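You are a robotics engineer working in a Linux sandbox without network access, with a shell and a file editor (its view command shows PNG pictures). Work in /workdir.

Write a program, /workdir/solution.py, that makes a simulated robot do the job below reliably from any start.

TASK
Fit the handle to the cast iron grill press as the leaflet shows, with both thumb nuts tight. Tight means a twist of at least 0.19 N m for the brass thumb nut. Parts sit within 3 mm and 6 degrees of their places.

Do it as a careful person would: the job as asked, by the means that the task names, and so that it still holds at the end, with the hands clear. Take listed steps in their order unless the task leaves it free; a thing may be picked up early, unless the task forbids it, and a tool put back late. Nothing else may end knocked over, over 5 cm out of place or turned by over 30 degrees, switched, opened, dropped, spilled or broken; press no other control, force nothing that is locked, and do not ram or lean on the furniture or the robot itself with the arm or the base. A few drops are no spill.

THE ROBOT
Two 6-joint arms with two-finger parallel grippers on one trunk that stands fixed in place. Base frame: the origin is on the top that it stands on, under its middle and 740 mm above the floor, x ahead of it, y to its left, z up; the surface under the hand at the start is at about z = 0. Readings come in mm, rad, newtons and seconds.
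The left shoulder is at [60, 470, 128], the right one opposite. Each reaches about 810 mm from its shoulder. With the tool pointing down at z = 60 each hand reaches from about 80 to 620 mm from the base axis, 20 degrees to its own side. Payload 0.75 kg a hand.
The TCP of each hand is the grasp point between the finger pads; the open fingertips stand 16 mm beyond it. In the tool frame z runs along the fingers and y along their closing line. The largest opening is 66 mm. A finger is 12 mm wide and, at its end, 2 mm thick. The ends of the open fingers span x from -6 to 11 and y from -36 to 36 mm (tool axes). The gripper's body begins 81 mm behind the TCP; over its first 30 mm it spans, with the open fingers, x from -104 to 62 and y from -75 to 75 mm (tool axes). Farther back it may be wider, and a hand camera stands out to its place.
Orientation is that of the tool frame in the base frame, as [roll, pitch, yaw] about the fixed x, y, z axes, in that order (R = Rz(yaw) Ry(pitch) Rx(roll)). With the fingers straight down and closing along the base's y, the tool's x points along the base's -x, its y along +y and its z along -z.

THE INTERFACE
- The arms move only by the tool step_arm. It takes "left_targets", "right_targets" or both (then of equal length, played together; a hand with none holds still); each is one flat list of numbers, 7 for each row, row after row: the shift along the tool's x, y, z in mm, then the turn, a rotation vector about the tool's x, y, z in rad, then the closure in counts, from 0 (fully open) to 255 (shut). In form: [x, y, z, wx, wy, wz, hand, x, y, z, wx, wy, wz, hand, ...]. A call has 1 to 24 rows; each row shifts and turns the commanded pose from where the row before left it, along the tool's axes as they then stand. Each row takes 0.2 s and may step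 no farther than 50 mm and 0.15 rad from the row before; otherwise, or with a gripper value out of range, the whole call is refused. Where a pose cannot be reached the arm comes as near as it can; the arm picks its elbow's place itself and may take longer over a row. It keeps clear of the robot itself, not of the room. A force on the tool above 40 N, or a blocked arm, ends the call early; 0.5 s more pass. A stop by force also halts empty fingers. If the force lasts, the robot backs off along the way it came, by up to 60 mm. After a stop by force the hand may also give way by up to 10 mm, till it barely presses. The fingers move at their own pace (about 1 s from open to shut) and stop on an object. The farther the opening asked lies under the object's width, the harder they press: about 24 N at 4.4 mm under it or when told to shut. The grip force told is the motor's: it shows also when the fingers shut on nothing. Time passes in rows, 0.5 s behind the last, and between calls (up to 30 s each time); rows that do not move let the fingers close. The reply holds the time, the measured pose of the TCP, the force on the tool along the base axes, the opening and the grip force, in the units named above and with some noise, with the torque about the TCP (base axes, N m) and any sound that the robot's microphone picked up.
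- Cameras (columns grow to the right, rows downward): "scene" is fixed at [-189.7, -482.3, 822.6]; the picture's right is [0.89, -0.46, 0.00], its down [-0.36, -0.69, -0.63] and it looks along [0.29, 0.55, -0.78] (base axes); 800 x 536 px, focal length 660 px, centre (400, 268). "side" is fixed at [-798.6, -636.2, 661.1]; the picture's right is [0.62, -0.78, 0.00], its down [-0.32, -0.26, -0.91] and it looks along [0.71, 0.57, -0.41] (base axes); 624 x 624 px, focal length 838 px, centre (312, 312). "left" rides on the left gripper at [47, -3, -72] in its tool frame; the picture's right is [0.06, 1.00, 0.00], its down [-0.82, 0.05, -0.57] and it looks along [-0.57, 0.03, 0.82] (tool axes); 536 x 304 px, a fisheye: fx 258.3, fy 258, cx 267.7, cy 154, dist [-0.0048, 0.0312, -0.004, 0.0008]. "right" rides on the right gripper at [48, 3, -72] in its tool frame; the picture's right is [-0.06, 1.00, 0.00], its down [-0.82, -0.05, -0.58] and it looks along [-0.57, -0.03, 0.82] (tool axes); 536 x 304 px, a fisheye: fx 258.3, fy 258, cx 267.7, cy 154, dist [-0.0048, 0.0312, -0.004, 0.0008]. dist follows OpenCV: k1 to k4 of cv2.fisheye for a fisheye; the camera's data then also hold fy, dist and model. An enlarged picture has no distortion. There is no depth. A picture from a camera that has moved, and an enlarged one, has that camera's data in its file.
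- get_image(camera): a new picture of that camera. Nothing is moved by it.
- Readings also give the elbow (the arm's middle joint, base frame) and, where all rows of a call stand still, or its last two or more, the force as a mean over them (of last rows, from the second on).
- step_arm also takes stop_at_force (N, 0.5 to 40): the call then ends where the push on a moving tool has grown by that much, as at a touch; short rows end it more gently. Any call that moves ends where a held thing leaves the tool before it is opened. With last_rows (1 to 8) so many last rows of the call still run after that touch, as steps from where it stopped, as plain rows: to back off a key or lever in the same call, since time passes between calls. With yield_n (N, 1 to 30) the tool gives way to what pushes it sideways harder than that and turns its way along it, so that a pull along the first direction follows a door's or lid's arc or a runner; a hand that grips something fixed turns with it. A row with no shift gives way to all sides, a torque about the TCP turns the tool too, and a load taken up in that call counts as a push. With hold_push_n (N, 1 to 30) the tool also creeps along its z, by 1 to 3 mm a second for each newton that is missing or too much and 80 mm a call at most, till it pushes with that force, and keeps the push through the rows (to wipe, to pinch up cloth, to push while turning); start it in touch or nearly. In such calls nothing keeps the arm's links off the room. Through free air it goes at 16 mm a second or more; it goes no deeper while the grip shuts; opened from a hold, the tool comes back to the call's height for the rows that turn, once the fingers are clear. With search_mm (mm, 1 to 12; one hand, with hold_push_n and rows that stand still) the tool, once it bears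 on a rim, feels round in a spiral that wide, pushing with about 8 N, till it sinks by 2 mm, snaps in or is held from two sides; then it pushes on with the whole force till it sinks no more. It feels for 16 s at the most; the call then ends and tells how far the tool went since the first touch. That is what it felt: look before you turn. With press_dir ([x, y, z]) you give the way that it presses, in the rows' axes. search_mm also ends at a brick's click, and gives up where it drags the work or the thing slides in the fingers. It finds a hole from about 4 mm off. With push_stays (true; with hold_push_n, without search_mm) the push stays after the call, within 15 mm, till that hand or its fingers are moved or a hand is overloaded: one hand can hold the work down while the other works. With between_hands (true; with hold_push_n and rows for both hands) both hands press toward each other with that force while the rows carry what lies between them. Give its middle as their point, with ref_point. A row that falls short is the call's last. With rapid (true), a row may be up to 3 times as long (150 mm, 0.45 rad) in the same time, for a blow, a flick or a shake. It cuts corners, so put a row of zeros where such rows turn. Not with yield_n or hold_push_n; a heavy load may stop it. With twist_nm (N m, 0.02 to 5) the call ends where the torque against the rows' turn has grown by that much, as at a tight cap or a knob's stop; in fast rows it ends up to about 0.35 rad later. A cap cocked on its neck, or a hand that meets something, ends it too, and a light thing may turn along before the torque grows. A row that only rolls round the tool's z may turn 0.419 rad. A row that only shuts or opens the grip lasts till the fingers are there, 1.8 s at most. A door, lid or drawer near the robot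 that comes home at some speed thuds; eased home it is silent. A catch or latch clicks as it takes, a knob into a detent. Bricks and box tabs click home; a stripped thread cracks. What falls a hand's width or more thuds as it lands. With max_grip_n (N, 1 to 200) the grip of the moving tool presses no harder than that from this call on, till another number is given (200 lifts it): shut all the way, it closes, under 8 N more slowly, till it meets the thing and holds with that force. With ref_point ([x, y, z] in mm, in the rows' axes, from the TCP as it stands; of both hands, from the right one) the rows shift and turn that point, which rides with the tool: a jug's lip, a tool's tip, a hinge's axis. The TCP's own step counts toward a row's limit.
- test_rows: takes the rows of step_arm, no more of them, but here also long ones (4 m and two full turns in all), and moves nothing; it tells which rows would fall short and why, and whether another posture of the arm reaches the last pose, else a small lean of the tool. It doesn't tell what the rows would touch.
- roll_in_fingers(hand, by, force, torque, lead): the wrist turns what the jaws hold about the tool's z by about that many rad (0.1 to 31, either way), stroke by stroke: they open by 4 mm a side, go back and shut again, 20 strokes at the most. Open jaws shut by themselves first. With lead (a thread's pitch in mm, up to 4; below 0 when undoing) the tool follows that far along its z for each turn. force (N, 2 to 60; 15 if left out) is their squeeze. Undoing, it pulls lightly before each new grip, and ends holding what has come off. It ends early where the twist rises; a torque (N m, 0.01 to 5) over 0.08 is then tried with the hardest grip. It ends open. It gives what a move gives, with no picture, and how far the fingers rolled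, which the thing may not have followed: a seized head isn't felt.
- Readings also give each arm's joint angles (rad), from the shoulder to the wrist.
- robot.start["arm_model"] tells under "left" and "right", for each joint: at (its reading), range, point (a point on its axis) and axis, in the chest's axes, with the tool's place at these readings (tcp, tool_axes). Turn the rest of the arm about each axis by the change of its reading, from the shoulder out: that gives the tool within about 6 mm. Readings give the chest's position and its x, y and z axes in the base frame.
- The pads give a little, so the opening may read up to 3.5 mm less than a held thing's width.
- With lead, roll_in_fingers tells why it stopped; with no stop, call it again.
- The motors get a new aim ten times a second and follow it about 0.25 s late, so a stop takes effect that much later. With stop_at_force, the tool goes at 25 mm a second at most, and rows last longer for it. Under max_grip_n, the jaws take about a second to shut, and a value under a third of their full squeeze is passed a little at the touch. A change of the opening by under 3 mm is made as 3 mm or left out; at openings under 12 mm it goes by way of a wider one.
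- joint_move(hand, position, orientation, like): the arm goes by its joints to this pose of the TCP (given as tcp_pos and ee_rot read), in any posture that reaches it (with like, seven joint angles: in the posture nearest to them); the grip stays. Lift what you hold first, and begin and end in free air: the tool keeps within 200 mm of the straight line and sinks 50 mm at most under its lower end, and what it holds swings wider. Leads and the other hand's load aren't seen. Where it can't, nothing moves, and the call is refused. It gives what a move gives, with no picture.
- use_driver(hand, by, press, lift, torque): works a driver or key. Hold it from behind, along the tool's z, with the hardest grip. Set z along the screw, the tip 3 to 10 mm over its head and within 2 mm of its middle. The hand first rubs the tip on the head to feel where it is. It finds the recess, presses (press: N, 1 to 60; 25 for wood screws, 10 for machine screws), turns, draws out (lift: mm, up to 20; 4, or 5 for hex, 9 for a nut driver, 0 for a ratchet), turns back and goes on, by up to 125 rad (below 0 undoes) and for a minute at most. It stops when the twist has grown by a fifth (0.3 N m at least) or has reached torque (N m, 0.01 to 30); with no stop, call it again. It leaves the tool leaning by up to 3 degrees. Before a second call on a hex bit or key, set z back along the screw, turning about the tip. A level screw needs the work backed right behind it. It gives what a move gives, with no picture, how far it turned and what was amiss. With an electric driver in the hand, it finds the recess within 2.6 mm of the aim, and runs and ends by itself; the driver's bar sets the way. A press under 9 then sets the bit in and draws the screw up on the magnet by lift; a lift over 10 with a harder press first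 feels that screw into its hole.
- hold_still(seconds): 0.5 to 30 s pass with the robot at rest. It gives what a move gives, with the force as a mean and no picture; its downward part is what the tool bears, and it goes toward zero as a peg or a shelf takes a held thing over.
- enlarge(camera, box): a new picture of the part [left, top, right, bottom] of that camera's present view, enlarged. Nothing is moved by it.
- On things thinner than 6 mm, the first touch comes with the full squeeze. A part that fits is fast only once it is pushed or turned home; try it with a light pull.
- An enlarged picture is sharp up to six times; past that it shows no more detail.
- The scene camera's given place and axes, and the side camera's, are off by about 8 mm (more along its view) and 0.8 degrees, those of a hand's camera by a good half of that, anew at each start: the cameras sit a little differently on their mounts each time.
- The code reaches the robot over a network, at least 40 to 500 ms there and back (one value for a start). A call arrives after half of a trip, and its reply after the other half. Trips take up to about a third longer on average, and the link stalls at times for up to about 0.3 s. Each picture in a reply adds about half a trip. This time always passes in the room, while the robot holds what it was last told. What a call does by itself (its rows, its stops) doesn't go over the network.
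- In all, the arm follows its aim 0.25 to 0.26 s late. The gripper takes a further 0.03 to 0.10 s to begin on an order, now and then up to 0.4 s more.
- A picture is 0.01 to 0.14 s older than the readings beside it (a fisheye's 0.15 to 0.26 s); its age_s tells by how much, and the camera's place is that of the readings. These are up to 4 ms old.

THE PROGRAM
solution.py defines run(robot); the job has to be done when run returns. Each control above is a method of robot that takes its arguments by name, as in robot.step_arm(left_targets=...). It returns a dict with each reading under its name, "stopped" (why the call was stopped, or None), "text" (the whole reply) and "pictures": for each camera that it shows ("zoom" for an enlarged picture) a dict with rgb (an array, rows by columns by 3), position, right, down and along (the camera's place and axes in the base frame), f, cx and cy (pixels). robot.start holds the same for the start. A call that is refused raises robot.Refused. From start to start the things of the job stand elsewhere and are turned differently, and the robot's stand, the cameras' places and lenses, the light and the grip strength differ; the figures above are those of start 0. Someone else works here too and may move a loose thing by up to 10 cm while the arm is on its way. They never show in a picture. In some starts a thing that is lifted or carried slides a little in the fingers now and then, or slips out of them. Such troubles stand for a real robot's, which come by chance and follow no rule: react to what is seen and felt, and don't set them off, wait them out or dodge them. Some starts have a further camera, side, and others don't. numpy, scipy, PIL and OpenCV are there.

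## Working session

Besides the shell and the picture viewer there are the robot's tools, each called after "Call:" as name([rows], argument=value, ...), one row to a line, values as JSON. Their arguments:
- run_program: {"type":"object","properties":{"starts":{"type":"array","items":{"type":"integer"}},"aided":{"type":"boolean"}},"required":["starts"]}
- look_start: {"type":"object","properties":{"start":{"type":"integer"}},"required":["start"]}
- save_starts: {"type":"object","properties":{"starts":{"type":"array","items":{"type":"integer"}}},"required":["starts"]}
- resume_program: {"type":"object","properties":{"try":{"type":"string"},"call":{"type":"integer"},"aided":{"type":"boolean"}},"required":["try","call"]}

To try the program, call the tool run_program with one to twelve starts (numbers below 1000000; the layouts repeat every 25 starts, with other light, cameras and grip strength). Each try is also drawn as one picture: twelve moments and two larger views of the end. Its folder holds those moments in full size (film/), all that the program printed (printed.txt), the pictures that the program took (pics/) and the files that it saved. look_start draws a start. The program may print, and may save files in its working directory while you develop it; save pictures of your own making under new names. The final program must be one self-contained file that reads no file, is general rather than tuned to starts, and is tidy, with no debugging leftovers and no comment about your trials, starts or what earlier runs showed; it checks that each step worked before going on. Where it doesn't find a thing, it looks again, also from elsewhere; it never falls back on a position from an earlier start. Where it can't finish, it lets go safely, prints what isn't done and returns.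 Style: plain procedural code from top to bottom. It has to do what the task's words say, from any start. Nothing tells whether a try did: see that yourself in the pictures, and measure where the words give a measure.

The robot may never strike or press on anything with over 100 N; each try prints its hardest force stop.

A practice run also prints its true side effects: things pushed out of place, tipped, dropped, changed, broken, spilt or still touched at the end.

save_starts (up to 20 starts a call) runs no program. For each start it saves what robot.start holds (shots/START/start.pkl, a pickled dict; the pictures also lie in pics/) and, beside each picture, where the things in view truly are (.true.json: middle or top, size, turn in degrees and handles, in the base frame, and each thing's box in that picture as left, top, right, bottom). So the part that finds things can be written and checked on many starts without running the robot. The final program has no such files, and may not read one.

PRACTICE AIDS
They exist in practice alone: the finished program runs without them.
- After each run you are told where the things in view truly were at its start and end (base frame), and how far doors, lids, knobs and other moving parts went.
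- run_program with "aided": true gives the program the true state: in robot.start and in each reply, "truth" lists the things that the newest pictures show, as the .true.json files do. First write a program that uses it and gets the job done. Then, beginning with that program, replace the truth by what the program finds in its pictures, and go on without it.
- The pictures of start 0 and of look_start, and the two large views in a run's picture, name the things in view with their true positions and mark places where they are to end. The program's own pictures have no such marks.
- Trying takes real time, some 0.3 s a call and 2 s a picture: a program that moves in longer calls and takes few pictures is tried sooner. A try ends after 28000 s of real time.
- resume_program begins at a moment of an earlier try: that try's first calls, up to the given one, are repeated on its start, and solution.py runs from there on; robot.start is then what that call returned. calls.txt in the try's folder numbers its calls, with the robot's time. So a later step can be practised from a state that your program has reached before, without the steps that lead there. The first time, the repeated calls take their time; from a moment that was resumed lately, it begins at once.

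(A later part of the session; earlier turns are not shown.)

```bash
cd /workdir && cat src/50_parts.py
```

```text
# ---------------------------------------------------------------- the loose parts

def middle_of(part):
    return apply(part.pose, UP * part.shape.top / 2)


def is_upright(T):
    return T[2, 2] > 0.9999


def nearer_hand(point):
    return HANDS[int(point[1] < 0)]


def apart(places, others):
    """The places that are not among the others."""
    return [place for place in places if all(np.linalg.norm(place - other) > 15 for other in others)]


def floor_under(point):
    """The point below on what a part would rest: the table, a tray, the plate or the handle on it."""
    floors = [(plate_pose(), PLATE, PLATE_FACE)] + [(T, TRAYS[hand], TRAY_FLOOR) for hand, T in S.trays.items()]
    floors += [(plate_pose(), HANDLE, NUT_SEAT)] * bool(point[2] > HANDLE_SEAT)
    heights = [z for T, shape, z in floors if (np.abs(apply(inverse(T), point)[:2]) < shape.half).all()]
    return np.r_[point[:2], max(heights, default=0)]


def refit(view, shape, T, roam, tilt=0):
    """The pose of a part or tray on the table as a picture shows it, and how well it fits. It may tilt by some degrees."""
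    spread = (3, 3, 3, tilt, tilt) if tilt else (4, 4, 1, 0.01, 0.01)
    fit = fit_part(view, view.log, shape, inverse(camera_pose(view)) @ T, (*spread, 0.01 if is_round(shape) else 3), roam)
    fit.share *= fit.count > 25
    return T @ fit.change, fit


def look_over(centre, distance, wanted=()):
    """Look at a place, and bring what is known of the tray and the upright parts there up to date."""
    hand, level, reach = nearer_hand(centre), centre * [1, 1, 0], 0.6 * distance
    if not go_to_look(hand, centre, 0, 20 * DEG, distance):
        return []
    view, shapes = take_close(hand, centre, 400), dict.fromkeys(PARTS[hand] + wanted)
    guesses = [T for score, T in search(view, TRAYS[hand], level, 250)[:1] if score > 0.4]
    for T in [S.trays[hand], *guesses] if hand in S.trays else guesses:
        T, fit = refit(view, TRAYS[hand], T, 0)
        if fit.share > 0.7:
            S.trays[hand] = flat_pose(*T[:2, 3], yaw_of(T))
            break
    blank_out_mounted(view)
    taken, found = [leaflet_block()] + [block(seat(stud, 0), (8, 8), -10, 99) for stud in (1, -1)], []
    for shape in shapes:
        for score, T in search(view, shape, level + 2 * UP, reach + 20)[:6]:
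            if score > 0.45 and distances([T[:3, 3], *shell(shape, T)], taken).min() > -3:
                T, fit = refit(view, shape, pose(floor_under(T[:3, 3]), T[:3, :3]), 4)
                if score + fit.share > 1.3:
                    found.append(SimpleNamespace(shape=shape, pose=T, score=score + fit.share))
                    taken.append(block(T, shape.half, -10, 99))

    def gone(part):
        in_view = np.abs(part.pose[:3, 3] - level).max() < reach and shows(view, shell(part.shape, part.pose))
        return part.shape in shapes and (in_view and is_upright(part.pose) or distances([middle_of(part)], taken)[0] < 3)

    S.loose = found + [part for part in S.loose if not gone(part)]
    note("look", hand, centre[:2], [(p.shape.name, p.pose[:3, 3].round(1).tolist(), round(float(p.score), 2)) for p in found], len(S.loose), S.trays[hand][:2, 3] if hand in S.trays else None)
    return found


def suspects(shape, centre):
    """Places round the one just looked over at which a fallen part may lie, the likeliest first."""
    view, known = take_close(nearer_hand(centre), centre, 400), loose_blocks() + on_plate() + surroundings()
    tiles = [centre * [1, 1, 0] + [x, y, 2] for x, y in product((-140, 0, 140), repeat=2)]
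    tiles += [seat(0, NUT_SEAT)[:3, 3]] * (shape is NUT)
    hits = [(score, apply(T, UP * shape.top / 2)) for tile in tiles
            for score, T in search_fallen(view, shape, tile, 70, max(1.5, shape.half[0] / 30), known)]
    lettered = [block(plate_pose(), (65, 42), 0, 30)]
    hits = [(score - 0.2 * (distances([place], lettered)[0] < 0), place) for score, place in hits
            if (place[2] < HANDLE_SEAT or floor_under(place)[2] == NUT_SEAT) and distances([place], known)[0] > 0
            and place[0] < leaflet_foot()[0][0, 3] + 110]
    places = []
    for score, place in sorted(hits, key=lambda hit: -hit[0]):
        if score > 0.4 and all(np.linalg.norm(place - other) > 25 for other in places):
            places.append(place)
            note("  suspect", round(float(score), 2), place)
    return places


def confirm(shape, place):
    """The part that a closer look shows upright at this place, if any."""
    return next((part for part in look_over(place, 170 + 1.5 * shape.half[0], (shape,))
                 if part.shape is shape and np.linalg.norm(middle_of(part) - place) < 20), None)


def fit_fallen(views, shape, place):
    """The pose near a place at which a part fits these pictures best, in whatever way it lies; and the merit."""
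    def fitted(T, order, roam):
        merits = []
        for view in order + views:
            T, fit = refit(view, shape, T, roam * (len(merits) < len(order)), tilt=8)
            merits.append(fit.merit)
        return SimpleNamespace(pose=T, merit=sum(merits[len(order):]))

    fits = [fitted(T, [view] + views, roam) for view in views for roam in (0, 4)
            for _, T in search_fallen(view, shape, floor_under(place), 22, max(0.6, shape.half[0] / 60), [])[:4]]
    middle = pose(UP * shape.top / 2)
    for shake in np.random.default_rng(0).normal(size=(30 * bool(fits), 2, 3)):
        best = max(fits, key=lambda fit: fit.merit).pose
        fits.append(fitted(best @ middle @ pose(1.5 * shake[0], turn(5 * DEG * shake[1])) @ inverse(middle), views, 0))
    return max(fits, key=lambda fit: fit.merit, default=SimpleNamespace(pose=np.eye(4), merit=0))


def examine(shape, place):
    """The part that close looks from two sides show at this place, in whatever way it lies; None if there is none."""
    hand, views, swing = nearer_hand(place), [], (0, 25, -25)[len(S.sought) % 3]
    for yaw, lean in ((swing, 20), (swing + 50, -10)):
        if go_to_look(hand, place, SIDE[hand] * yaw * DEG, lean * DEG, 145 + 1.5 * shape.half[0], past=on_plate()[2:]):
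            views.append(take_close(hand, place, shape.half[0] + 38))
            if place[2] < HANDLE_SEAT:
                blank_out_mounted(views[-1])
    S.loose = [part for part in S.loose if np.linalg.norm(middle_of(part) - place) > (20 if part.shape is shape else 8)]
    fit = fit_fallen(views, shape, place)
    T = fit.pose
    note("examine", shape.name, place, round(fit.merit), apply(T, UP * shape.top / 2), round(np.degrees(np.arccos(T[2, 2]))))
    if fit.merit < 25:
        return None
    askew, middle = (np.arccos(T[2, 2]) + np.pi / 4) % (np.pi / 2) - np.pi / 4, apply(T, UP * shape.top / 2)
    if abs(askew) < (3 if shape is HANDLE else 8) * DEG:
        T = pose(middle, turn(askew * unit(np.cross(T[:3, 2], UP)))) @ shifted(T, -middle)
    if is_round(shape):
        T = T @ flat_pose(0, 0, np.arctan2(T[2, 1], T[2, 0]))
    points = shell(shape, T)
    foot = points[points[:, 2] < points[:, 2].min() + 1].mean(0)
    sink = points[:, 2].min() - BEVEL * abs(T[2, 2]) - floor_under(foot)[2]
    S.loose.append(SimpleNamespace(shape=shape, pose=shifted(T, -UP * sink * (abs(sink) < 4)), score=2))
    return S.loose[-1]


def search_spots(hand):
    return [np.array([x, SIDE[hand] * y, 0.0]) for x, y in
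            ((120, 210), (210, 170), (40, 220), (120, 90), (210, 10), (130, 330), (300, 220), (-40, 170), (300, 350),
             (190, -130), (80, -130), (130, -260))]


def find(shape):
    """A loose part of this shape, as seen just now from close by. After a failed attempt it may lie in any way."""
    fallen = S.sought.count(shape) > sum(other is shape for other, _, _ in S.mounted)
    S.sought.append(shape)
    for spot in [None] * (not S.just_dropped) + 2 * S.drops + search_spots(HANDS[shape is NUT]):
        S.just_dropped, places = False, []
        if spot is not None:
            before = [middle_of(part) for part in S.loose]
            places = apart([middle_of(part) for part in look_over(spot, 330, (shape,)) if part.shape is shape], before)
            if fallen and S.working == nearer_hand(spot):
                places += apart(suspects(shape, spot), S.checked)[:3]
        known = sorted((part for part in S.loose if part.shape is shape), key=lambda part: -part.score)[:3]
        for place in places + apart([middle_of(part) for part in known], places):
            part = examine(shape, place) if fallen else confirm(shape, place)
            if part:
                return part
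            S.checked.append(place)
    S.checked = []
    raise Mishap(f"no {shape.name} was found")


# ---------------------------------------------------------------- grips

def grips(shape, leans):
    """Poses of the tool in a part's own frame, each with what speaks against it.

    Each puts a point of the pads on a point of the part, so far along it and so deep below its top.
    """
    choices = {STANDOFF: [(0, 9, (3, 6), 0), (0, 11, (5.5, 12), 1), (0, 11, (2, 12), 1)],
               HANDLE: [(x, depth, (3.5, 10), abs(x) / 20 + (7 - depth) / 3)
                        for x in (0, 12, -12, 24, -24) for depth in (7, 4)],
               NUT: [(0, 4.3, (2.5, 11), 0), (0, 3, (3, 13), 0.8), (0, 6.5, (6, 13), 1), (0, 6.5, (1.5, 13), 1),
                     (0, 2.5, (1, 15.5), 2), (0, 2.5, (6.5, 15.5), 2)],
               STUD: [(0, 44, (3, 8), 0)]}
    for lean, (x, depth, pad, cost) in product(leans, choices[shape]):
        R = pointing(0, lean * DEG)
        yield pose([x, 0, shape.top - depth] - R @ [pad[0], 0, pad[1]], R), cost


def end_grips(shape):
    """The grips on the two faces that have the holes."""
    for yaw, (pad, cost) in product((0, np.pi), (((3.5, 12), 0.5), ((3.5, 16), 1), ((-1, 14), 1.5), ((8, 14), 1.5))):
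        R = turn([-np.pi / 2, 0, 0]) @ pointing(yaw)
        yield pose([0, shape.half[1] - 8, shape.top / 2] - R @ [pad[0], 0, pad[1]], R), cost


@cache
def symmetries(shape):
    """The ways to turn a part into itself."""
    ends = [np.eye(4)] + [pose(UP * shape.top, turn([np.pi, 0, 0]))] * (shape in (STANDOFF, HANDLE))
    return np.array([end @ flat_pose(0, 0, yaw * DEG) for end in ends for yaw in range(0, 360, 15 if is_round(shape) else 180)])


def slants(shape, T, grip):
    """For each of a part's symmetries, by how many degrees the tool would slant."""
    return np.arccos(np.clip(-(T @ symmetries(shape) @ grip)[:, 2, 2], -1, 1)) / DEG


def stance(hand, shape, T, grip, blocks, spares=(7, 4.5, 3), tip=3):
    """The best way to have the open fingers round a part at pose T. The handle may be tipped by some degrees.

    Tells the room, the merit, the tool's pose, the gap, and how the part is turned from T as the tool has it.
    """
    ways = []
    for lie, slant in zip(T @ symmetries(shape), slants(shape, T, grip)):
        if slant > MOST_SLANT:
            continue
        change = tipped(hand, lie @ grip, apply(T, UP * 0.6 * shape.top), T[:3, 0], 0 if is_round(shape) else tip)
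        tool = change @ lie @ grip
        waist = waist_margin(hand, tool)
        cost = (0.3 * abs(yaw_and_lean(tool)[0]) + slant / 60 + 3 * abs(tool[2, 1]) + stretch(hand, tool) / 50
                + 27 * np.linalg.norm(change[2, :2])
                + 3 * sum(np.linalg.norm((tool - other) * [30, 30, 30, 1]) < 12 for other in S.shunned))
        for spare in spares if waist > 1 else ():
            gap = span(shape, grip) + 2 * spare
            room = min(waist / 2, clearance(tool, gap, blocks, spare - 2), spare - 1.5)
            ways.append(SimpleNamespace(room=room, merit=min(room, 4) - cost - 10 * (room < 0), tool=tool, gap=gap,
                                        grip=grip, turned=(inverse(T) @ change @ lie)[:3, :3]))
            if room >= min(spare - 1.5, 4):
                break
    for way in sorted(ways, key=lambda way: -way.merit)[:24]:
        if way.room > -5 and reachable(hand, way.tool) and reachable(hand, shifted(way.tool, UP * 100)):
            return way
    return SimpleNamespace(room=-np.inf, merit=-np.inf)


def plan(hand, part, start, goal):
    """The best way to take a part at one pose so that it can be set down at another; None if there is none."""
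    shape, blocks, best, merit = part.shape, obstacles(but=part), None, -np.inf
    leans = [*range(-30, 31, 6), *(() if is_upright(start) or shape is HANDLE else TURNING_LEANS)]
    choices = [(cost, [slants(shape, T, grip).min() for T in (start, goal)], grip) for grip, cost in grips(shape, leans)]
    for cost, slant, grip in sorted(choices, key=lambda choice: choice[0] + sum(choice[1]) / 60):
        if max(slant) > MOST_SLANT or merit > 6.9 - cost - sum(slant) / 60:
            continue
        taking = stance(hand, shape, start, grip, blocks, tip=8)
        if taking.room > 0 and taking.merit + 3 - cost > merit:
            setting = stance(hand, shape, goal, grip, blocks, (4.5,))
            if setting.room > 0 and taking.merit + setting.merit - cost > merit:
                best, merit = taking, taking.merit + setting.merit - cost
    return best


def measure_held(hand):
    """Find how the part really sits in the fingers."""
    part = S.held[hand]
    view = take_close(hand, apply(tool_now(hand) @ part.pose, UP * part.shape.top), 1.2 * part.shape.half[0] + 15)
    seen = inverse(camera_on_tool(hand, S.state)) @ part.pose
    best = SimpleNamespace(count=0, share=0)
    for tilt, slide in ((0, 0), (0, 4), (0, -4), (12, 0), (-12, 0), (0, 9), (25, 0), (-25, 0)):
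        guess = pose(UP * (part.shape.top - slide), turn([0, tilt * DEG, 0])) @ pose(-UP * part.shape.top)
        fit = fit_part(view, view.whole, part.shape, seen @ guess, (3, 0.7, 2, 0.5, 4, 0.5), 7)
        if fit.count > best.count:
            best, change = fit, guess @ fit.change
        if best.share > 0.75:
            break
    note("held", round(best.share, 2), best.count, tilt, slide, best.x, finger_gap(hand))
    if best.share < 0.5:
        raise Mishap(f"the {part.shape.name} is not seen in the fingers as it should be")
    part.pose = part.pose @ change


def way_back(tool, gap, part):
    """The direction in which the tool comes to a pose and leaves it: up, or along the fingers if something overhangs."""
    blocks = obstacles(but=part)
    free = min(clearance(shifted(tool, UP * height), gap, blocks) for height in (20, 40, 60))
    return UP if free > min(clearance(tool, gap, blocks), 0) - 1 else -tool[:3, 2]


def pick(hand, part, way):
    """Look at a part once more from just above it, and take it up."""
    shape, centre, upright = part.shape, apply(inverse(way.tool), middle_of(part)), is_upright(part.pose)
    back = way_back(way.tool, way.gap, part)
    above = shifted(way.tool, 28 * back - 17 * way.tool[:3, 2])
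    set_fingers(hand, way.gap)
    travel(hand, shifted(above, 50 * back), above)
    view = take_close(hand, apply(part.pose, UP * 0.75 * shape.top), 1.2 * shape.half[0] + 22)
    T, fit = refit(view, shape, part.pose, 7, 0 if upright else 2)
    note("pick", shape.name, round(way.room, 1), round(way.merit, 1), np.degrees(yaw_and_lean(way.tool)), way.gap, round(fit.share, 2), fit.x)
    if fit.share < 0.5:
        raise Mishap(f"the {shape.name} is no longer where it was")
    tool = T @ inverse(part.pose) @ way.tool
    part.pose, close = T, tolerances(0.8, 1.2 if upright else 0.8, 1, 1.5)
    move(hand, shifted(tool, 24 * back), pace=8)
    settle(hand, shifted(tool, 24 * back), centre, close)
    S.shunned.append(tool)
    S.retreat = shifted(tool, 60 * back)
    if not move(hand, tool, pace=6) or settle(hand, tool, centre, close, tries=4) > 3:
        raise Mishap(f"the fingers did not get down round the {shape.name}")
    note("  down", pose_error(hand, tool, centre))
    set_fingers(hand, 0)
    if not holds(hand, shape, way.grip):
        raise Mishap(f"the fingers did not shut on the {shape.name} as they should")
    S.shunned.pop()
    S.held[hand] = SimpleNamespace(shape=shape, pose=inverse(way.grip), origin=tool @ inverse(way.grip))
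    S.loose = [other for other in S.loose if other is not part]
    retreat(hand)


def let_go(hand):
    S.held.pop(hand, None)
    set_fingers(hand, finger_gap(hand) + 10)


def free_spots(hand, part, tilt):
    """Poses nearby at which a part would rest at this tilt, clear of all else and within easy reach; best first."""
    blocks, shape = things(but=part), part.shape

    def merit(T):
        room = distances(shell(shape, T), blocks).min()
        return min(room, margin_above(hand, T), 80 if tilt else 28) - np.linalg.norm((T - part.pose) * [30, 30, 30, 1]) / 20

    yaws = [0] if is_round(shape) else yaw_of(part.pose) + np.array([0, 30, -30, 60, -60, 90]) * DEG
    spots = sorted((pose(floor_under([x, SIDE[hand] * y, 0]), turn(UP * yaw))
                    for x, y, yaw in product(range(110, 340, 14), range(120, 470, 14), yaws)), key=merit, reverse=True)
    for _ in range(9):
        for yaw in range(0, 360, 30) if 0 < tilt < 180 else [0]:
            yield spots[0] @ lying(shape, tilt, yaw * DEG)
        spots = [T for T in spots if np.linalg.norm((T - spots[0])[:2, 3]) > 50]


def put_down(hand, goal):
    """Lay the held part down at a free place."""
    part = S.held[hand]
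    way = stance(hand, part.shape, goal, inverse(part.pose), obstacles(), (4.5,))
    tool = way.tool if way.room > -np.inf else goal @ inverse(part.pose)
    note("put", goal[:3, 3], round(way.room, 1), np.degrees(yaw_and_lean(tool)))
    travel(hand, shifted(tool, UP * 15))
    settle(hand, shifted(tool, UP * 15), middle_of(part), tolerances(2, 1, 1, 3))
    move(hand, shifted(tool, UP * -0.5), pace=3)
    let_go(hand)
    S.loose.append(SimpleNamespace(shape=part.shape, pose=goal, score=3))
    move(hand, tool_now(hand) @ pose([0, 0, -20]), pace=6)
    rise(hand, 30)


def leads_on(hand, part, spot, goal):
    """Whether a part that is set aside at this pose can be taken to its goal, or turned further toward upright."""
    if spot[2, 2] < -0.9:
        blocks = obstacles(but=part)
        return any(stance(hand, NUT, spot, grip, blocks).room > 1 for grip, _ in grips(NUT, (135, -135)))
    upright = pose(floor_under(spot[:3, 3]))
    return part.shape is HANDLE and not is_upright(spot) or plan(hand, part, spot, goal) or (
        not is_upright(spot) and plan(hand, part, spot, upright))


def plan_aside(hands, part, goal):
    """How to stand or lay a part where it is easier to grip for its goal: the hand, the way and the new pose.

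    Where nothing else will do, the fingers may brush what is beside the part.
    """
    shape, blocks, plans = part.shape, obstacles(but=part), []
    least = -1.5 if sum(other.shape is shape for other in S.loose) > 1 else -4.5
    leans = [side * lean for side in (1, -1) for lean in (0, 10, 20, 30, *TURNING_LEANS, 64, 77, 90)]
    choices = [*grips(shape, leans + [180 - lean for lean in leans] * is_round(shape)), *end_grips(shape)]
    for tilt, hand in product(SET_DOWN[shape], hands):
        ways = [(cost, stance(hand, shape, part.pose, grip, blocks, tip=18)) for grip, cost in choices
                if slants(shape, lying(shape, tilt, 0), grip).min() < MOST_SLANT]
        ways = [way for _, way in sorted(ways, key=lambda item: item[0] - item[1].merit) if way.room > least][:6]
        moves = list(islice(((hand, way, spot) for way, spot in product(ways, free_spots(hand, part, tilt) if ways else ())
                             if stance(hand, shape, spot, way.grip, blocks, (4.5,)).room > 0), 16))
        rights_it = tilt < 180 and shape is NUT and part.pose[2, 2] < -0.5
        plans += list(islice((move for move in moves if leads_on(hand, part, move[2], goal)), 1)) or moves[:int(rights_it)]
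        if plans and plans[-1][1].room > 0.8:
            break
    return max(plans, key=lambda choice: choice[1].room, default=None)


def pushes(hands, part):
    """The shifts along the floor, shortest first, that would bring a part to where a hand has room to grip it."""
    shape, blocks, middle = part.shape, obstacles(but=part), middle_of(part)
    points = np.vstack([shell(shape, part.pose), middle])
    choices = [grip for grip, cost in [*grips(shape, range(-180, 180, 15 if is_round(shape) else 45)), *end_grips(shape)]
               if cost < 0.8 and slants(shape, part.pose, grip).min() < MOST_SLANT]
    level = min(part.pose[:3, :2].T, key=lambda axis: abs(axis[2]))
    for length, angle in product((15, 30, 50, 75), (0, 180, 90, 270, 45, 135, 225, 315)):
        shift = length * turn(UP * angle * DEG) @ unit(level * [1, 1, 0])
        swept = np.linspace(points, points + shift, 16).reshape(-1, 3)
        if distances(swept, blocks).min() > min(distances(points, blocks).min(), 0) - 1.5:
            end = shifted(part.pose, floor_under(middle + shift) - floor_under(middle))
            if any(stance(hand, shape, end, grip, blocks, (7,), 18).room > 2 for hand in hands for grip in choices):
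                yield shift


def plan_push(hands, part):
    """How to push a part free with the tips of the shut fingers: the hand, the tool's first pose and its shift."""
    blocks, all_blocks, points, middle = obstacles(but=part), obstacles(), shell(part.shape, part.pose), middle_of(part)
    heights = np.linspace(points[:, 2].min() + 4, min(points[:, 2].max() - 3, points[:, 2].min() + 14), 3)
    slopes = [turn(turn(UP * bearing * DEG)[:, 0] * slant * DEG) @ pointing(yaw * DEG) for slant in (0, 18, 35, 50)
              for bearing in range(0, 360 if slant else 1, 45) for yaw in range(0, 360, 30)]
    for shift, hand, R in product(islice(pushes(hands, part), 6), hands, slopes):
        along = unit(shift)
        for z, run_up in product(heights, (6, 13)):
            tip = np.r_[middle[:2], z] - (((middle - points) @ along).max() + run_up) * along
            first = pose(tip - R @ FINGER_END, R)
            path = [shifted(first, share * (run_up * along + shift)) for share in (1, 0.6, 0.3)]
            if (min(waist_margin(hand, T) for T in (first, path[0])) > 2 and clearance(first, 0, all_blocks) > 0.3
                    and all(clearance(T, 0, blocks) > 0.3 for T in path)
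                    and all(reachable(hand, shifted(T, UP * height)) for T in (first, path[0]) for height in (0, 100))):
                return hand, first, path[0]
    return None


def push(hand, part, first, last):
    """Sweep the tips of the shut fingers from one pose to the other, and the part before them."""
    back, close = way_back(first, 0, part), tolerances(1, 0.8, 2, 4)
    note("push", hand, first[:3, 3], (last - first)[:3, 3], np.degrees(np.arccos(-first[2, 2])), back)
    set_fingers(hand, 0)
    travel(hand, shifted(first, 80 * back), shifted(first, 24 * back))
    settle(hand, shifted(first, 24 * back), FINGER_END, close, tries=5)
    S.retreat = shifted(first, 60 * back)
    if move(hand, first, pace=6) and settle(hand, first, FINGER_END, close, tries=3) < 4:
        S.retreat = shifted(last, 60 * way_back(last, 0, part))
        move(hand, last, pace=2)
    note("  pushed", pose_error(hand, last, FINGER_END)[:3], S.reply[hand + "_force"])
    part.pose = shifted(part.pose, (last - first)[:3, 3] * 0.7)
    S.drops, S.checked = [middle_of(part) * [1, 1, 0]], []
    climb(hand)


def fetch(shape, goal):
    """Get a part into the fingers so that it can be set at the goal. Tells the hand."""
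    for attempt in range(8):
        part = find(shape)
        side = middle_of(part)[1]
        hands = sorted((hand for hand in HANDS if SIDE[hand] * side > -140), key=lambda hand: -SIDE[hand] * side)
        for hand in hands:
            way = plan(hand, part, part.pose, goal)
            if way:
                pick(hand, part, way)
                return hand
        aside = plan_aside(hands, part, goal)
        sweep = (not aside or aside[1].room < 0.3 and attempt < 3) and plan_push(hands, part)
        if sweep:
            push(sweep[0], part, *sweep[1:])
        elif aside:
            hand, way, spot = aside
            note("stage", hand, round(np.degrees(np.arccos(spot[2, 2]))), spot[:3, 3])
            pick(hand, part, way)
            put_down(hand, spot)
        else:
            part.score = 0
            break
    raise Mishap(f"the {shape.name} could not be gripped for its place")
```

```bash
cd /workdir && cat src/40_table.py src/60_plate.py
```

```text
# ---------------------------------------------------------------- what is in the way

def plate_pose():
    return flat_pose(*S.state[PLACE])


def seat(stud, z, plate=None):
    """The pose at a height on a stud (1 or -1, along the plate's x), or midway between the two (0)."""
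    return (plate_pose() if plate is None else plate) @ pose([stud * HANDLE.holes[1], 0, z])


def block(T, half, low, high):
    return inverse(T @ pose(UP * (low + high) / 2)), np.r_[half, (high - low) / 2]


def leaflet_foot():
    """The middle of the leaflet's foot, and half its width. Till it is found, it is taken to be right behind the plate."""
    corners = apply(plate_pose(), outline(PLATE.half, PLATE.corner, 10)[0])
    return S.leaflet or (pose([corners[:, 0].max() + 20, 0, 0]), LEAFLET_WIDTH)


def leaflet_block(nearer=0):
    foot, half = leaflet_foot()
    return block(foot @ pose([-nearer, 0, 0], turn([0, -LEAFLET_SLOPE, 0])), (310, half), -150, 0)


def surroundings():
    """The robot's mast and the feet of its arms, the leaflet, the wall behind it and the trays' walls, as blocks."""
    blocks = [block(flat_pose(0, 0, yaw * DEG), (48, 22), 0, 100) for yaw in (0, 45, 90, 135)]
    blocks += [block(pose([-40, 0, 0]), (65, 30), 0, 600), leaflet_block(),
               block(pose([leaflet_foot()[0][0, 3] + LEAFLET_DEPTH + 500, 0, 0]), (500, 2000), -100, 900)]
    blocks += [block(pose(S.arm[hand].points[0] * [1, 1, 0] - [45, 0, 0]), (125, 80), 0, 150) for hand in HANDS]
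    for hand, T in S.trays.items():
        half = np.array(TRAYS[hand].half)
        for axis, side in product((0, 1), (1, -1)):
            along = np.arange(3) == axis
            wall = T @ pose(along * side * (half[axis] - TRAY_WALL / 2))
            blocks.append(block(wall, np.where(along[:2], TRAY_WALL / 2, half), 0, TRAYS[hand].top))
    return blocks


def loose_blocks(but=None):
    return [block(part.pose, part.shape.half, 0, part.shape.top) for part in S.loose if part is not but]


def on_plate():
    """The studs and what sits on them."""
    return ([block(seat(stud, 0), (2, 2), 0, STUD_TOP) for stud in (1, -1)]
            + [block(seat(stud, z), shape.half, 0, shape.top) for shape, stud, z in S.mounted])


def things(but=None):
    """All that stands on the table."""
    return loose_blocks(but) + [block(plate_pose(), PLATE.half, 0, PLATE_FACE)] + on_plate() + surroundings()


def obstacles(but=None):
    """All that the gripper must keep clear of."""
    floors = [block(T, TRAYS[hand].half, 0, TRAY_FLOOR) for hand, T in S.trays.items()]
    return things(but) + floors + [block(np.eye(4), (2000, 2000), -100, 0)]


def distances(points, blocks):
    """From each point to the nearest block; below zero inside one."""
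    beyond = np.array([np.abs(apply(into, points)) - half for into, half in blocks])
    return (np.linalg.norm(np.maximum(beyond, 0), axis=2) + np.minimum(beyond.max(2), 0)).min(0)


def clearance(tool, gap, blocks, stroke=0):
    """The room round the gripper at this pose and along each fingertip's stroke, beyond what is owed to errors.

    Its points are tested against the blocks, and the studs, which are thin enough to pass between them, against its solids.
    """
    finger = np.array([[x, y, 16 - back] for back in (0, 5, 11, 20, 32, 46, 60, 76)
                       for x in (-1.5 - 0.4 * back, 3.5, 9 + 0.17 * back)
                       for y in (np.linspace(-stroke, 2 + 0.47 * back, 5) if back < 6 else (0, 2 + 0.47 * back))])
    points = np.vstack(on_fingers(finger, gap) + [BODY, list(product((-55, 55), (-55, 55), (-170, -240)))])
    studs = apply(inverse(tool) @ plate_pose(), list(product(HANDLE.holes, [0], np.linspace(PLATE_FACE, STUD_TOP, 12))))
    x, y, back = studs[:, 0], np.abs(studs[:, 1]), 16 - studs[:, 2]
    solids = [[-back, -1.5 - 0.4 * back - x, x - 9 - 0.17 * back, gap / 2 - y, y - gap / 2 - 2 - 0.47 * back]]
    solids += [[97 - back, xs[0] - x, x - xs[1], y - ys[1]] for xs, ys in BODY_BOXES]
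    room = np.r_[distances(apply(tool, points), blocks), np.min([np.max(faces, 0) for faces in solids], 0) - 2]
    return (room - np.clip(1 + 0.07 * (16 - np.r_[points[:, 2], studs[:, 2]]), 1, 10)).min()


def viewpoint(hand, centre, yaw, lean, distance, ahead, past):
    """The free pose nearest to the wished one from which the camera sees a place past some blocks.

    The place is to lie so many degrees off the tool's z.
    """
    blocks, camera = obstacles(), camera_on_tool(hand, S.state)[:3, 3]
    held, around = S.held.get(hand), centre + outline((10, 10), 10, 8)[0]
    changes = product((0, 25, -25, 50, -50, 90, -90), (0, 8, -8, 16, -16, 28, -28), (0, 12, -12, 25, -25), (0, 30, 70))
    for swing, tip, aside, back in sorted(changes, key=lambda c: np.linalg.norm(np.divide(c, (3, 1, 1, 3)))):
        R = pointing(yaw + swing * DEG, lean + tip * DEG)
        sight = unit(np.array([-np.tan(ahead * DEG), np.tan(aside * DEG), 1]))
        tool = pose(centre - R @ (sight * (distance + back) + camera), R)
        if held and (distances(shell(held.shape, tool @ held.pose), blocks).min() < 10
                     or in_line(camera, camera + 200 * sight, [block(held.pose, np.add(held.shape.half, 5), 0, held.shape.top)])):
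            continue
        if in_line(apply(tool, camera), around, past).mean() > 0.3:
            continue
        if waist_margin(hand, tool) > 3 and clearance(tool, OPEN, blocks) > 15 and reachable(hand, tool):
            return tool
    return None


def go_to_look(hand, centre, yaw, lean, distance, ahead=20, past=()):
    tool = viewpoint(hand, centre, yaw, lean, distance, ahead, past)
    if tool is not None and hand not in S.held and S.grip[hand]:
        climb(hand)
        set_fingers(hand, OPEN)
    return tool is not None and travel(hand, tool)


# ---------------------------------------------------------------- calibration, plate and leaflet

def begin(robot):
    S.robot = robot
    S.chest = UP * robot.start["chest position"][2]
    S.state = np.zeros(41)
    S.spread = np.diag(np.r_[CALIBRATION_SPREAD, CALIBRATION_SPREAD, 1, 1, 1] ** 2)
    S.arm, S.joints, S.command, S.grip, S.lag, S.mount, S.lens, S.last_look = ({} for _ in range(8))
    for hand in HANDS:
        model = robot.start["arm_model"][hand]
        pick = {key: np.array(model[key], float)[JOINTS] for key in ("axis", "point", "at", "range")}
        S.arm[hand] = SimpleNamespace(axes=unit(pick["axis"]), points=pick["point"], rest=pick["at"],
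                                      limits=pick["range"], tool=from_axes(model["tcp"], model["tool_axes"]))
        S.command[hand] = forward(hand, pick["at"])[0]
        S.mount[hand] = inverse(S.command[hand]) @ given_pose(robot.start["pictures"][hand])
        S.lens[hand] = make_view(robot.start["pictures"][hand])
        S.grip[hand], S.lag[hand], S.last_look[hand] = 0, JOINT_LAG.copy(), pick["at"]
    take_readings(robot.start)
    S.working, S.leaflet, S.retreat, S.stopped, S.just_dropped = None, None, None, False, False
    S.trays, S.held, S.nut_height = {}, {}, {}
    S.loose, S.mounted, S.sought, S.tried, S.shunned, S.drops, S.checked = ([] for _ in range(7))
    S.cameras = [camera for camera in ("scene", "side", "right", "left") if camera in robot.start["pictures"]]


def forget(which, spread):
    """Drop what is known of some numbers of the state, but for this spread."""
    S.spread[which], S.spread[:, which] = 0, 0
    S.spread[which, which] = np.diag(np.square(spread))


def spot_plate(view):
    """Places (x, y, yaw) at which the plate may be in a picture, best first; each yaw the nearer to the known one."""
    known = S.state[PLACE][2]
    return [np.r_[T[:2, 3], known + (yaw_of(T) - known + np.pi / 2) % np.pi - np.pi / 2]
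            for score, T in search(view, PLATE, np.array([200, 0, 0]), 300)[:3] if score > 0.25]


def allow_for_drift(view):
    """The joints' offsets change a little with the posture."""
    offsets = np.arange(len(S.state))[SLOT[view.hand]][OFFSET]
    S.spread[offsets, offsets] += 0.002 ** 2 * np.abs(view.q - S.last_look[view.hand]).sum()
    S.last_look[view.hand] = view.q


def plate_in_camera(view, state):
    return inverse(camera_pose(view, state)) @ flat_pose(*state[PLACE])


def fit_plate(view, place, least=15):
    """Update the calibration and the plate's place from its outline, first taken to be at this place."""
    allow_for_drift(view)
    guess = np.r_[S.state[:PLACE.start], place]
    fit = fit_edges(view, tone(view.log, PLATE), part_edges(PLATE, plate_in_camera(view, guess)),
                    lambda x: plate_in_camera(view, x), S.state, S.spread, guess, (12, 8, 5, 3, 2, 2), 0.25)
    good = fit.share > 0.8 and fit.count > least and fit.surprise < 6
    hand = view.hand; note("plate", hand, good, round(fit.share, 2), fit.count, round(fit.surprise, 1), fit.x[SLOT[hand]][:6] / DEG, fit.x[SLOT[hand]][6:9], fit.x[38:40], round(fit.x[40] / DEG, 2))
    if good:
        S.state, S.spread = fit.x, fit.spread
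    return good


def fit_stud(hand, stud):
    """Update the calibration and the plate's place from a close picture of a stud's tip."""
    view = take_close(hand, seat(stud, STUD_TOP - 4)[:3, 3], 20)
    allow_for_drift(view)
    centre = np.array([stud * HANDLE.holes[1], 0, 0])
    camera = inverse(plate_in_camera(view, S.state))[:3, 3] - centre
    ring, sideways = outline((1, 1), 1, 0.2)[0], unit(np.cross(UP, camera))
    far = ring[ring @ camera < 3]
    edges = [rim(centre + 2 * ring, ring, STUD_TOP), rim(centre + 3 * far, far, STUD_TOP - 1)]
    edges += [line(foot + UP * (STUD_TOP - 2), foot + UP * (STUD_TOP - 12), 8)
              for foot in (centre + 3 * sideways, centre - 3 * sideways)]
    scale = view.focal[0] / np.linalg.norm(camera - UP * STUD_TOP)
    fit = fit_edges(view, view.log, np.vstack(edges), lambda x: plate_in_camera(view, x), S.state, S.spread,
                    S.state, (4, 3, 2), 0.04, noise=1.5, roam=4 * scale)
    good = fit.share > 0.65 and fit.count > 30 and fit.surprise < 6
    note("stud", stud, good, round(fit.share, 2), fit.count, round(fit.surprise, 1), apply(plate_in_camera(view, fit.x), centre + UP * STUD_TOP) - apply(plate_in_camera(view, S.state), centre + UP * STUD_TOP))
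    if good:
        S.state, S.spread = fit.x, fit.spread
    return good


def fit_fingers(hand):
    """Update the camera's place on the tool from the outline of the fingertips."""
    view = take_close(hand, apply(tool_now(hand), [0, 0, 10]), 45)
    edges = []
    for side, tip in zip((1, -1), on_fingers(FINGER_TIP, view.gap)):
        edges += [line(a + 0.1 * (b - a), b + 0.1 * (a - b), 8) for a, b in zip(tip[::side], tip[::side][1:])]
    fit = fit_edges(view, view.whole.mean(2), np.vstack(edges), lambda x: inverse(camera_on_tool(hand, x)),
                    S.state, S.spread, S.state, (20, 12, 6, 3), 0.25, noise=2.5)
    note("fingers", hand, round(fit.share, 2), fit.count, round(fit.surprise, 1), S.state[SLOT[hand]][6:9], fit.x[SLOT[hand]][6:9])
    if fit.share > 0.7 and fit.surprise < 6:
        S.state, S.spread = fit.x, fit.spread


def calibrate(hand):
    """Look at the plate from all round. Tells the pictures."""
    S.state[SLOT[hand]] = 0
    forget(SLOT[hand], CALIBRATION_SPREAD)
    looks, views = [(20, 25, 310), (-40, 5, 250), (-90, 0, 240), (60, 35, 250), (115, 20, 230), (170, -10, 260),
                    (5, 10, 220)], []
    for _ in range(len(looks) + 3):
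        yaw, lean, distance = looks.pop(0)
        seen = go_to_look(hand, plate_pose()[:3, 3], SIDE[hand] * yaw * DEG, lean * DEG, distance)
        view = take(hand)
        places = spot_plate(view) if len(views) < 3 else [S.state[PLACE]]
        if seen and any(fit_plate(view, place, 40) for place in places):
            views.append(view)
        else:
            looks.append((yaw + 15, lean, distance + 20))
        if not looks:
            break
    if len(views) < 6:
        raise Mishap("the pictures of the plate do not agree")
    return views


def find_leaflet(views):
    """The sloping plane ahead of the plate on which the pictures agree: the middle of its foot, and half its width."""
    greys = [view.log.mean(2) for view in views]
    prints = [np.clip(cv2.GaussianBlur(g, (0, 0), 1.5) - cv2.GaussianBlur(g, (0, 0), 4), -0.1, 0.1) for g in greys]
    cameras = [inverse(camera_pose(view)) for view in views]

    def agreement(foot, across=np.arange(-170, 170, 4.0)):
        across, up = np.meshgrid(across, np.arange(10, 150, 4.0))
        sheet = np.dstack([up * np.cos(LEAFLET_SLOPE), across, up * np.sin(LEAFLET_SLOPE)])
        seen = np.nan_to_num([sample(image, pixels(view, apply(camera @ flat_pose(*foot), sheet)))
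                              for view, image, camera in zip(views, prints, cameras)])
        return (seen.sum(0) ** 2 - (seen ** 2).sum(0)).sum(0)

    x, y = S.state[PLACE][:2]
    x, y, yaw = max(product(x + np.arange(50, 260, 5), [y], np.arange(-21, 22, 3) * DEG), key=lambda f: agreement(f).sum())
    foot = max(product(x + np.arange(-4, 5), [y], yaw + np.arange(-2, 3) * DEG), key=lambda f: agreement(f).sum())
    across = np.arange(-450, 450, 4.0)
    covered = np.convolve(np.maximum(agreement(foot, across), 0), np.ones(LEAFLET_WIDTH // 4), "same")
    low, high = across[covered > 0.995 * covered.max()][[0, -1]]
    return flat_pose(*foot) @ pose([0, (high + low) / 2, 0]), (high - low + LEAFLET_WIDTH) / 2 + 10


# ---------------------------------------------------------------- the plate

def find_plate(hand):
    """Look for the plate from farther off, wherever it now is."""
    for yaw, distance in ((10, 300), (-50, 330), (60, 380)):
        forget(PLACE, (100, 100, 1))
        go_to_look(hand, plate_pose()[:3, 3], SIDE[hand] * yaw * DEG, 20 * DEG, distance)
        view = take(hand)
        if any(fit_plate(view, place, 40) for place in spot_plate(view)):
            return
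    raise Mishap("the plate was not found again")


def look_at_stud(hand, stud, tool):
    """Measure the plate from just above a stud, with the tool turned as it is to be."""
    go_to_look(hand, seat(stud, STUD_TOP)[:3, 3], *yaw_and_lean(tool), 150, ahead=12)
    return fit_plate(take(hand), S.state[PLACE])


def sight(hand, studs, tool):
    """Measure the plate and these studs' tips."""
    forget(PLACE, (2, 2, 0.5 * DEG))
    for stud in studs:
        look_at_stud(hand, stud, tool)
        if not fit_stud(hand, stud):
            find_plate(hand)
            raise Mishap("a stud is not where it was")


def margin_above(hand, T):
    return waist_margin(hand, pose(T[:3, 3], pointing(0)))


def best_hand(T):
    return max(HANDS, key=lambda hand: margin_above(hand, T))


def shortfall(place):
    """By how many mm the plate would stand too near the robot for the nuts to be turned and the handle to be set."""
    plate = flat_pose(*place)
    nuts = [6 - margin_above(best_hand(T), T) for T in (seat(1, 0, plate), seat(-1, 0, plate))]
    handle = 3 - max(waist_margin("left", plate @ pose(rotation=pointing(0, lean * DEG))) for lean in (15, -15))
    return np.linalg.norm(np.maximum([*nuts, handle / 2], 0))


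def pulls(place, stud, blocks):
    """The lengths by which a stud may be pulled ahead, each with the plate's place after it."""
    def room(place):
        return distances(shell(PLATE, flat_pose(*place)), blocks).min()

    least, arm = min(room(place), 6), stud * HANDLE.holes[1]
    for length in range(0, 46, 3):
        yield length, place
        across = np.array([-np.sin(place[2]), np.cos(place[2])])
        spin = arm * across[0] / (arm ** 2 + PLATE_GYRATION ** 2)
        place = place + 3 * np.r_[[1, 0] - spin * arm * across, spin]
        if room(place) < least or np.hypot(*(place - S.origin)[:2]) > 46 or abs(place - S.origin)[2] > 22 * DEG:
            return


def plan_pull():
    """The stud and the length of the first of the two pulls that help most; None if none would help."""
    place, blocks = S.state[PLACE], loose_blocks() + surroundings()
    plans = [(shortfall(end) + 0.02 * (first + second), stud, first) for stud in (1, -1)
             for first, between in pulls(place, stud, blocks) if first > 3
             for second, end in pulls(between, -stud, blocks)]
    return min(plans)[1:] if plans and min(plans)[0] < shortfall(place) - 2.5 else None


def pull(stud, length):
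    """Take a stud in the fingers and slide it ahead on the table."""
    hand, blocks = best_hand(seat(stud, 0)), obstacles() + [leaflet_block(nearer=length)]
    way = max((stance(hand, STUD, seat(stud, 0), grip, blocks, (9,)) for grip, _ in grips(STUD, range(-30, 31, 6))),
              key=lambda way: way.merit)
    if way.room < 0:
        return
    grip = inverse(seat(stud, 0)) @ way.tool
    sight(hand, (stud,), way.tool)
    tool = seat(stud, 0) @ grip
    note("pull", hand, stud, length, round(way.room, 1), np.degrees(yaw_and_lean(tool)))
    set_fingers(hand, way.gap)
    move(hand, shifted(tool, UP * 65), pace=10)
    settle(hand, shifted(tool, UP * 65), np.zeros(3), tolerances(1.5, 3, 1.5, 3), tries=3)
    if move(hand, tool, pace=8):
        set_fingers(hand, 0)
        lead = 7
        while holds(hand, STUD) and lead < 17:
            move(hand, shifted(tool, [length + lead, 0, 0]), pace=2)
            short = tool[0, 3] + length - tool_now(hand)[0, 3]
            note("  pulled", lead, finger_gap(hand), pose_error(hand, shifted(tool, [length, 0, 0]), np.zeros(3))[:3], S.reply[hand + "_force"])
            if short < 2:
                break
            lead += short
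        set_fingers(hand, way.gap)
    climb(hand)
    find_plate(hand)


def bring_within_reach():
    """Slide the plate ahead, a stud at a time and as little as will do, till the hands can work from above."""
    for _ in range(5):
        best = plan_pull()
        note("reach", round(shortfall(S.state[PLACE]), 1), S.state[PLACE] - S.origin, best, [round(margin_above(best_hand(seat(s, 0)), seat(s, 0))) for s in (1, -1)])
        if best is None:
            return
        pull(*best)
```

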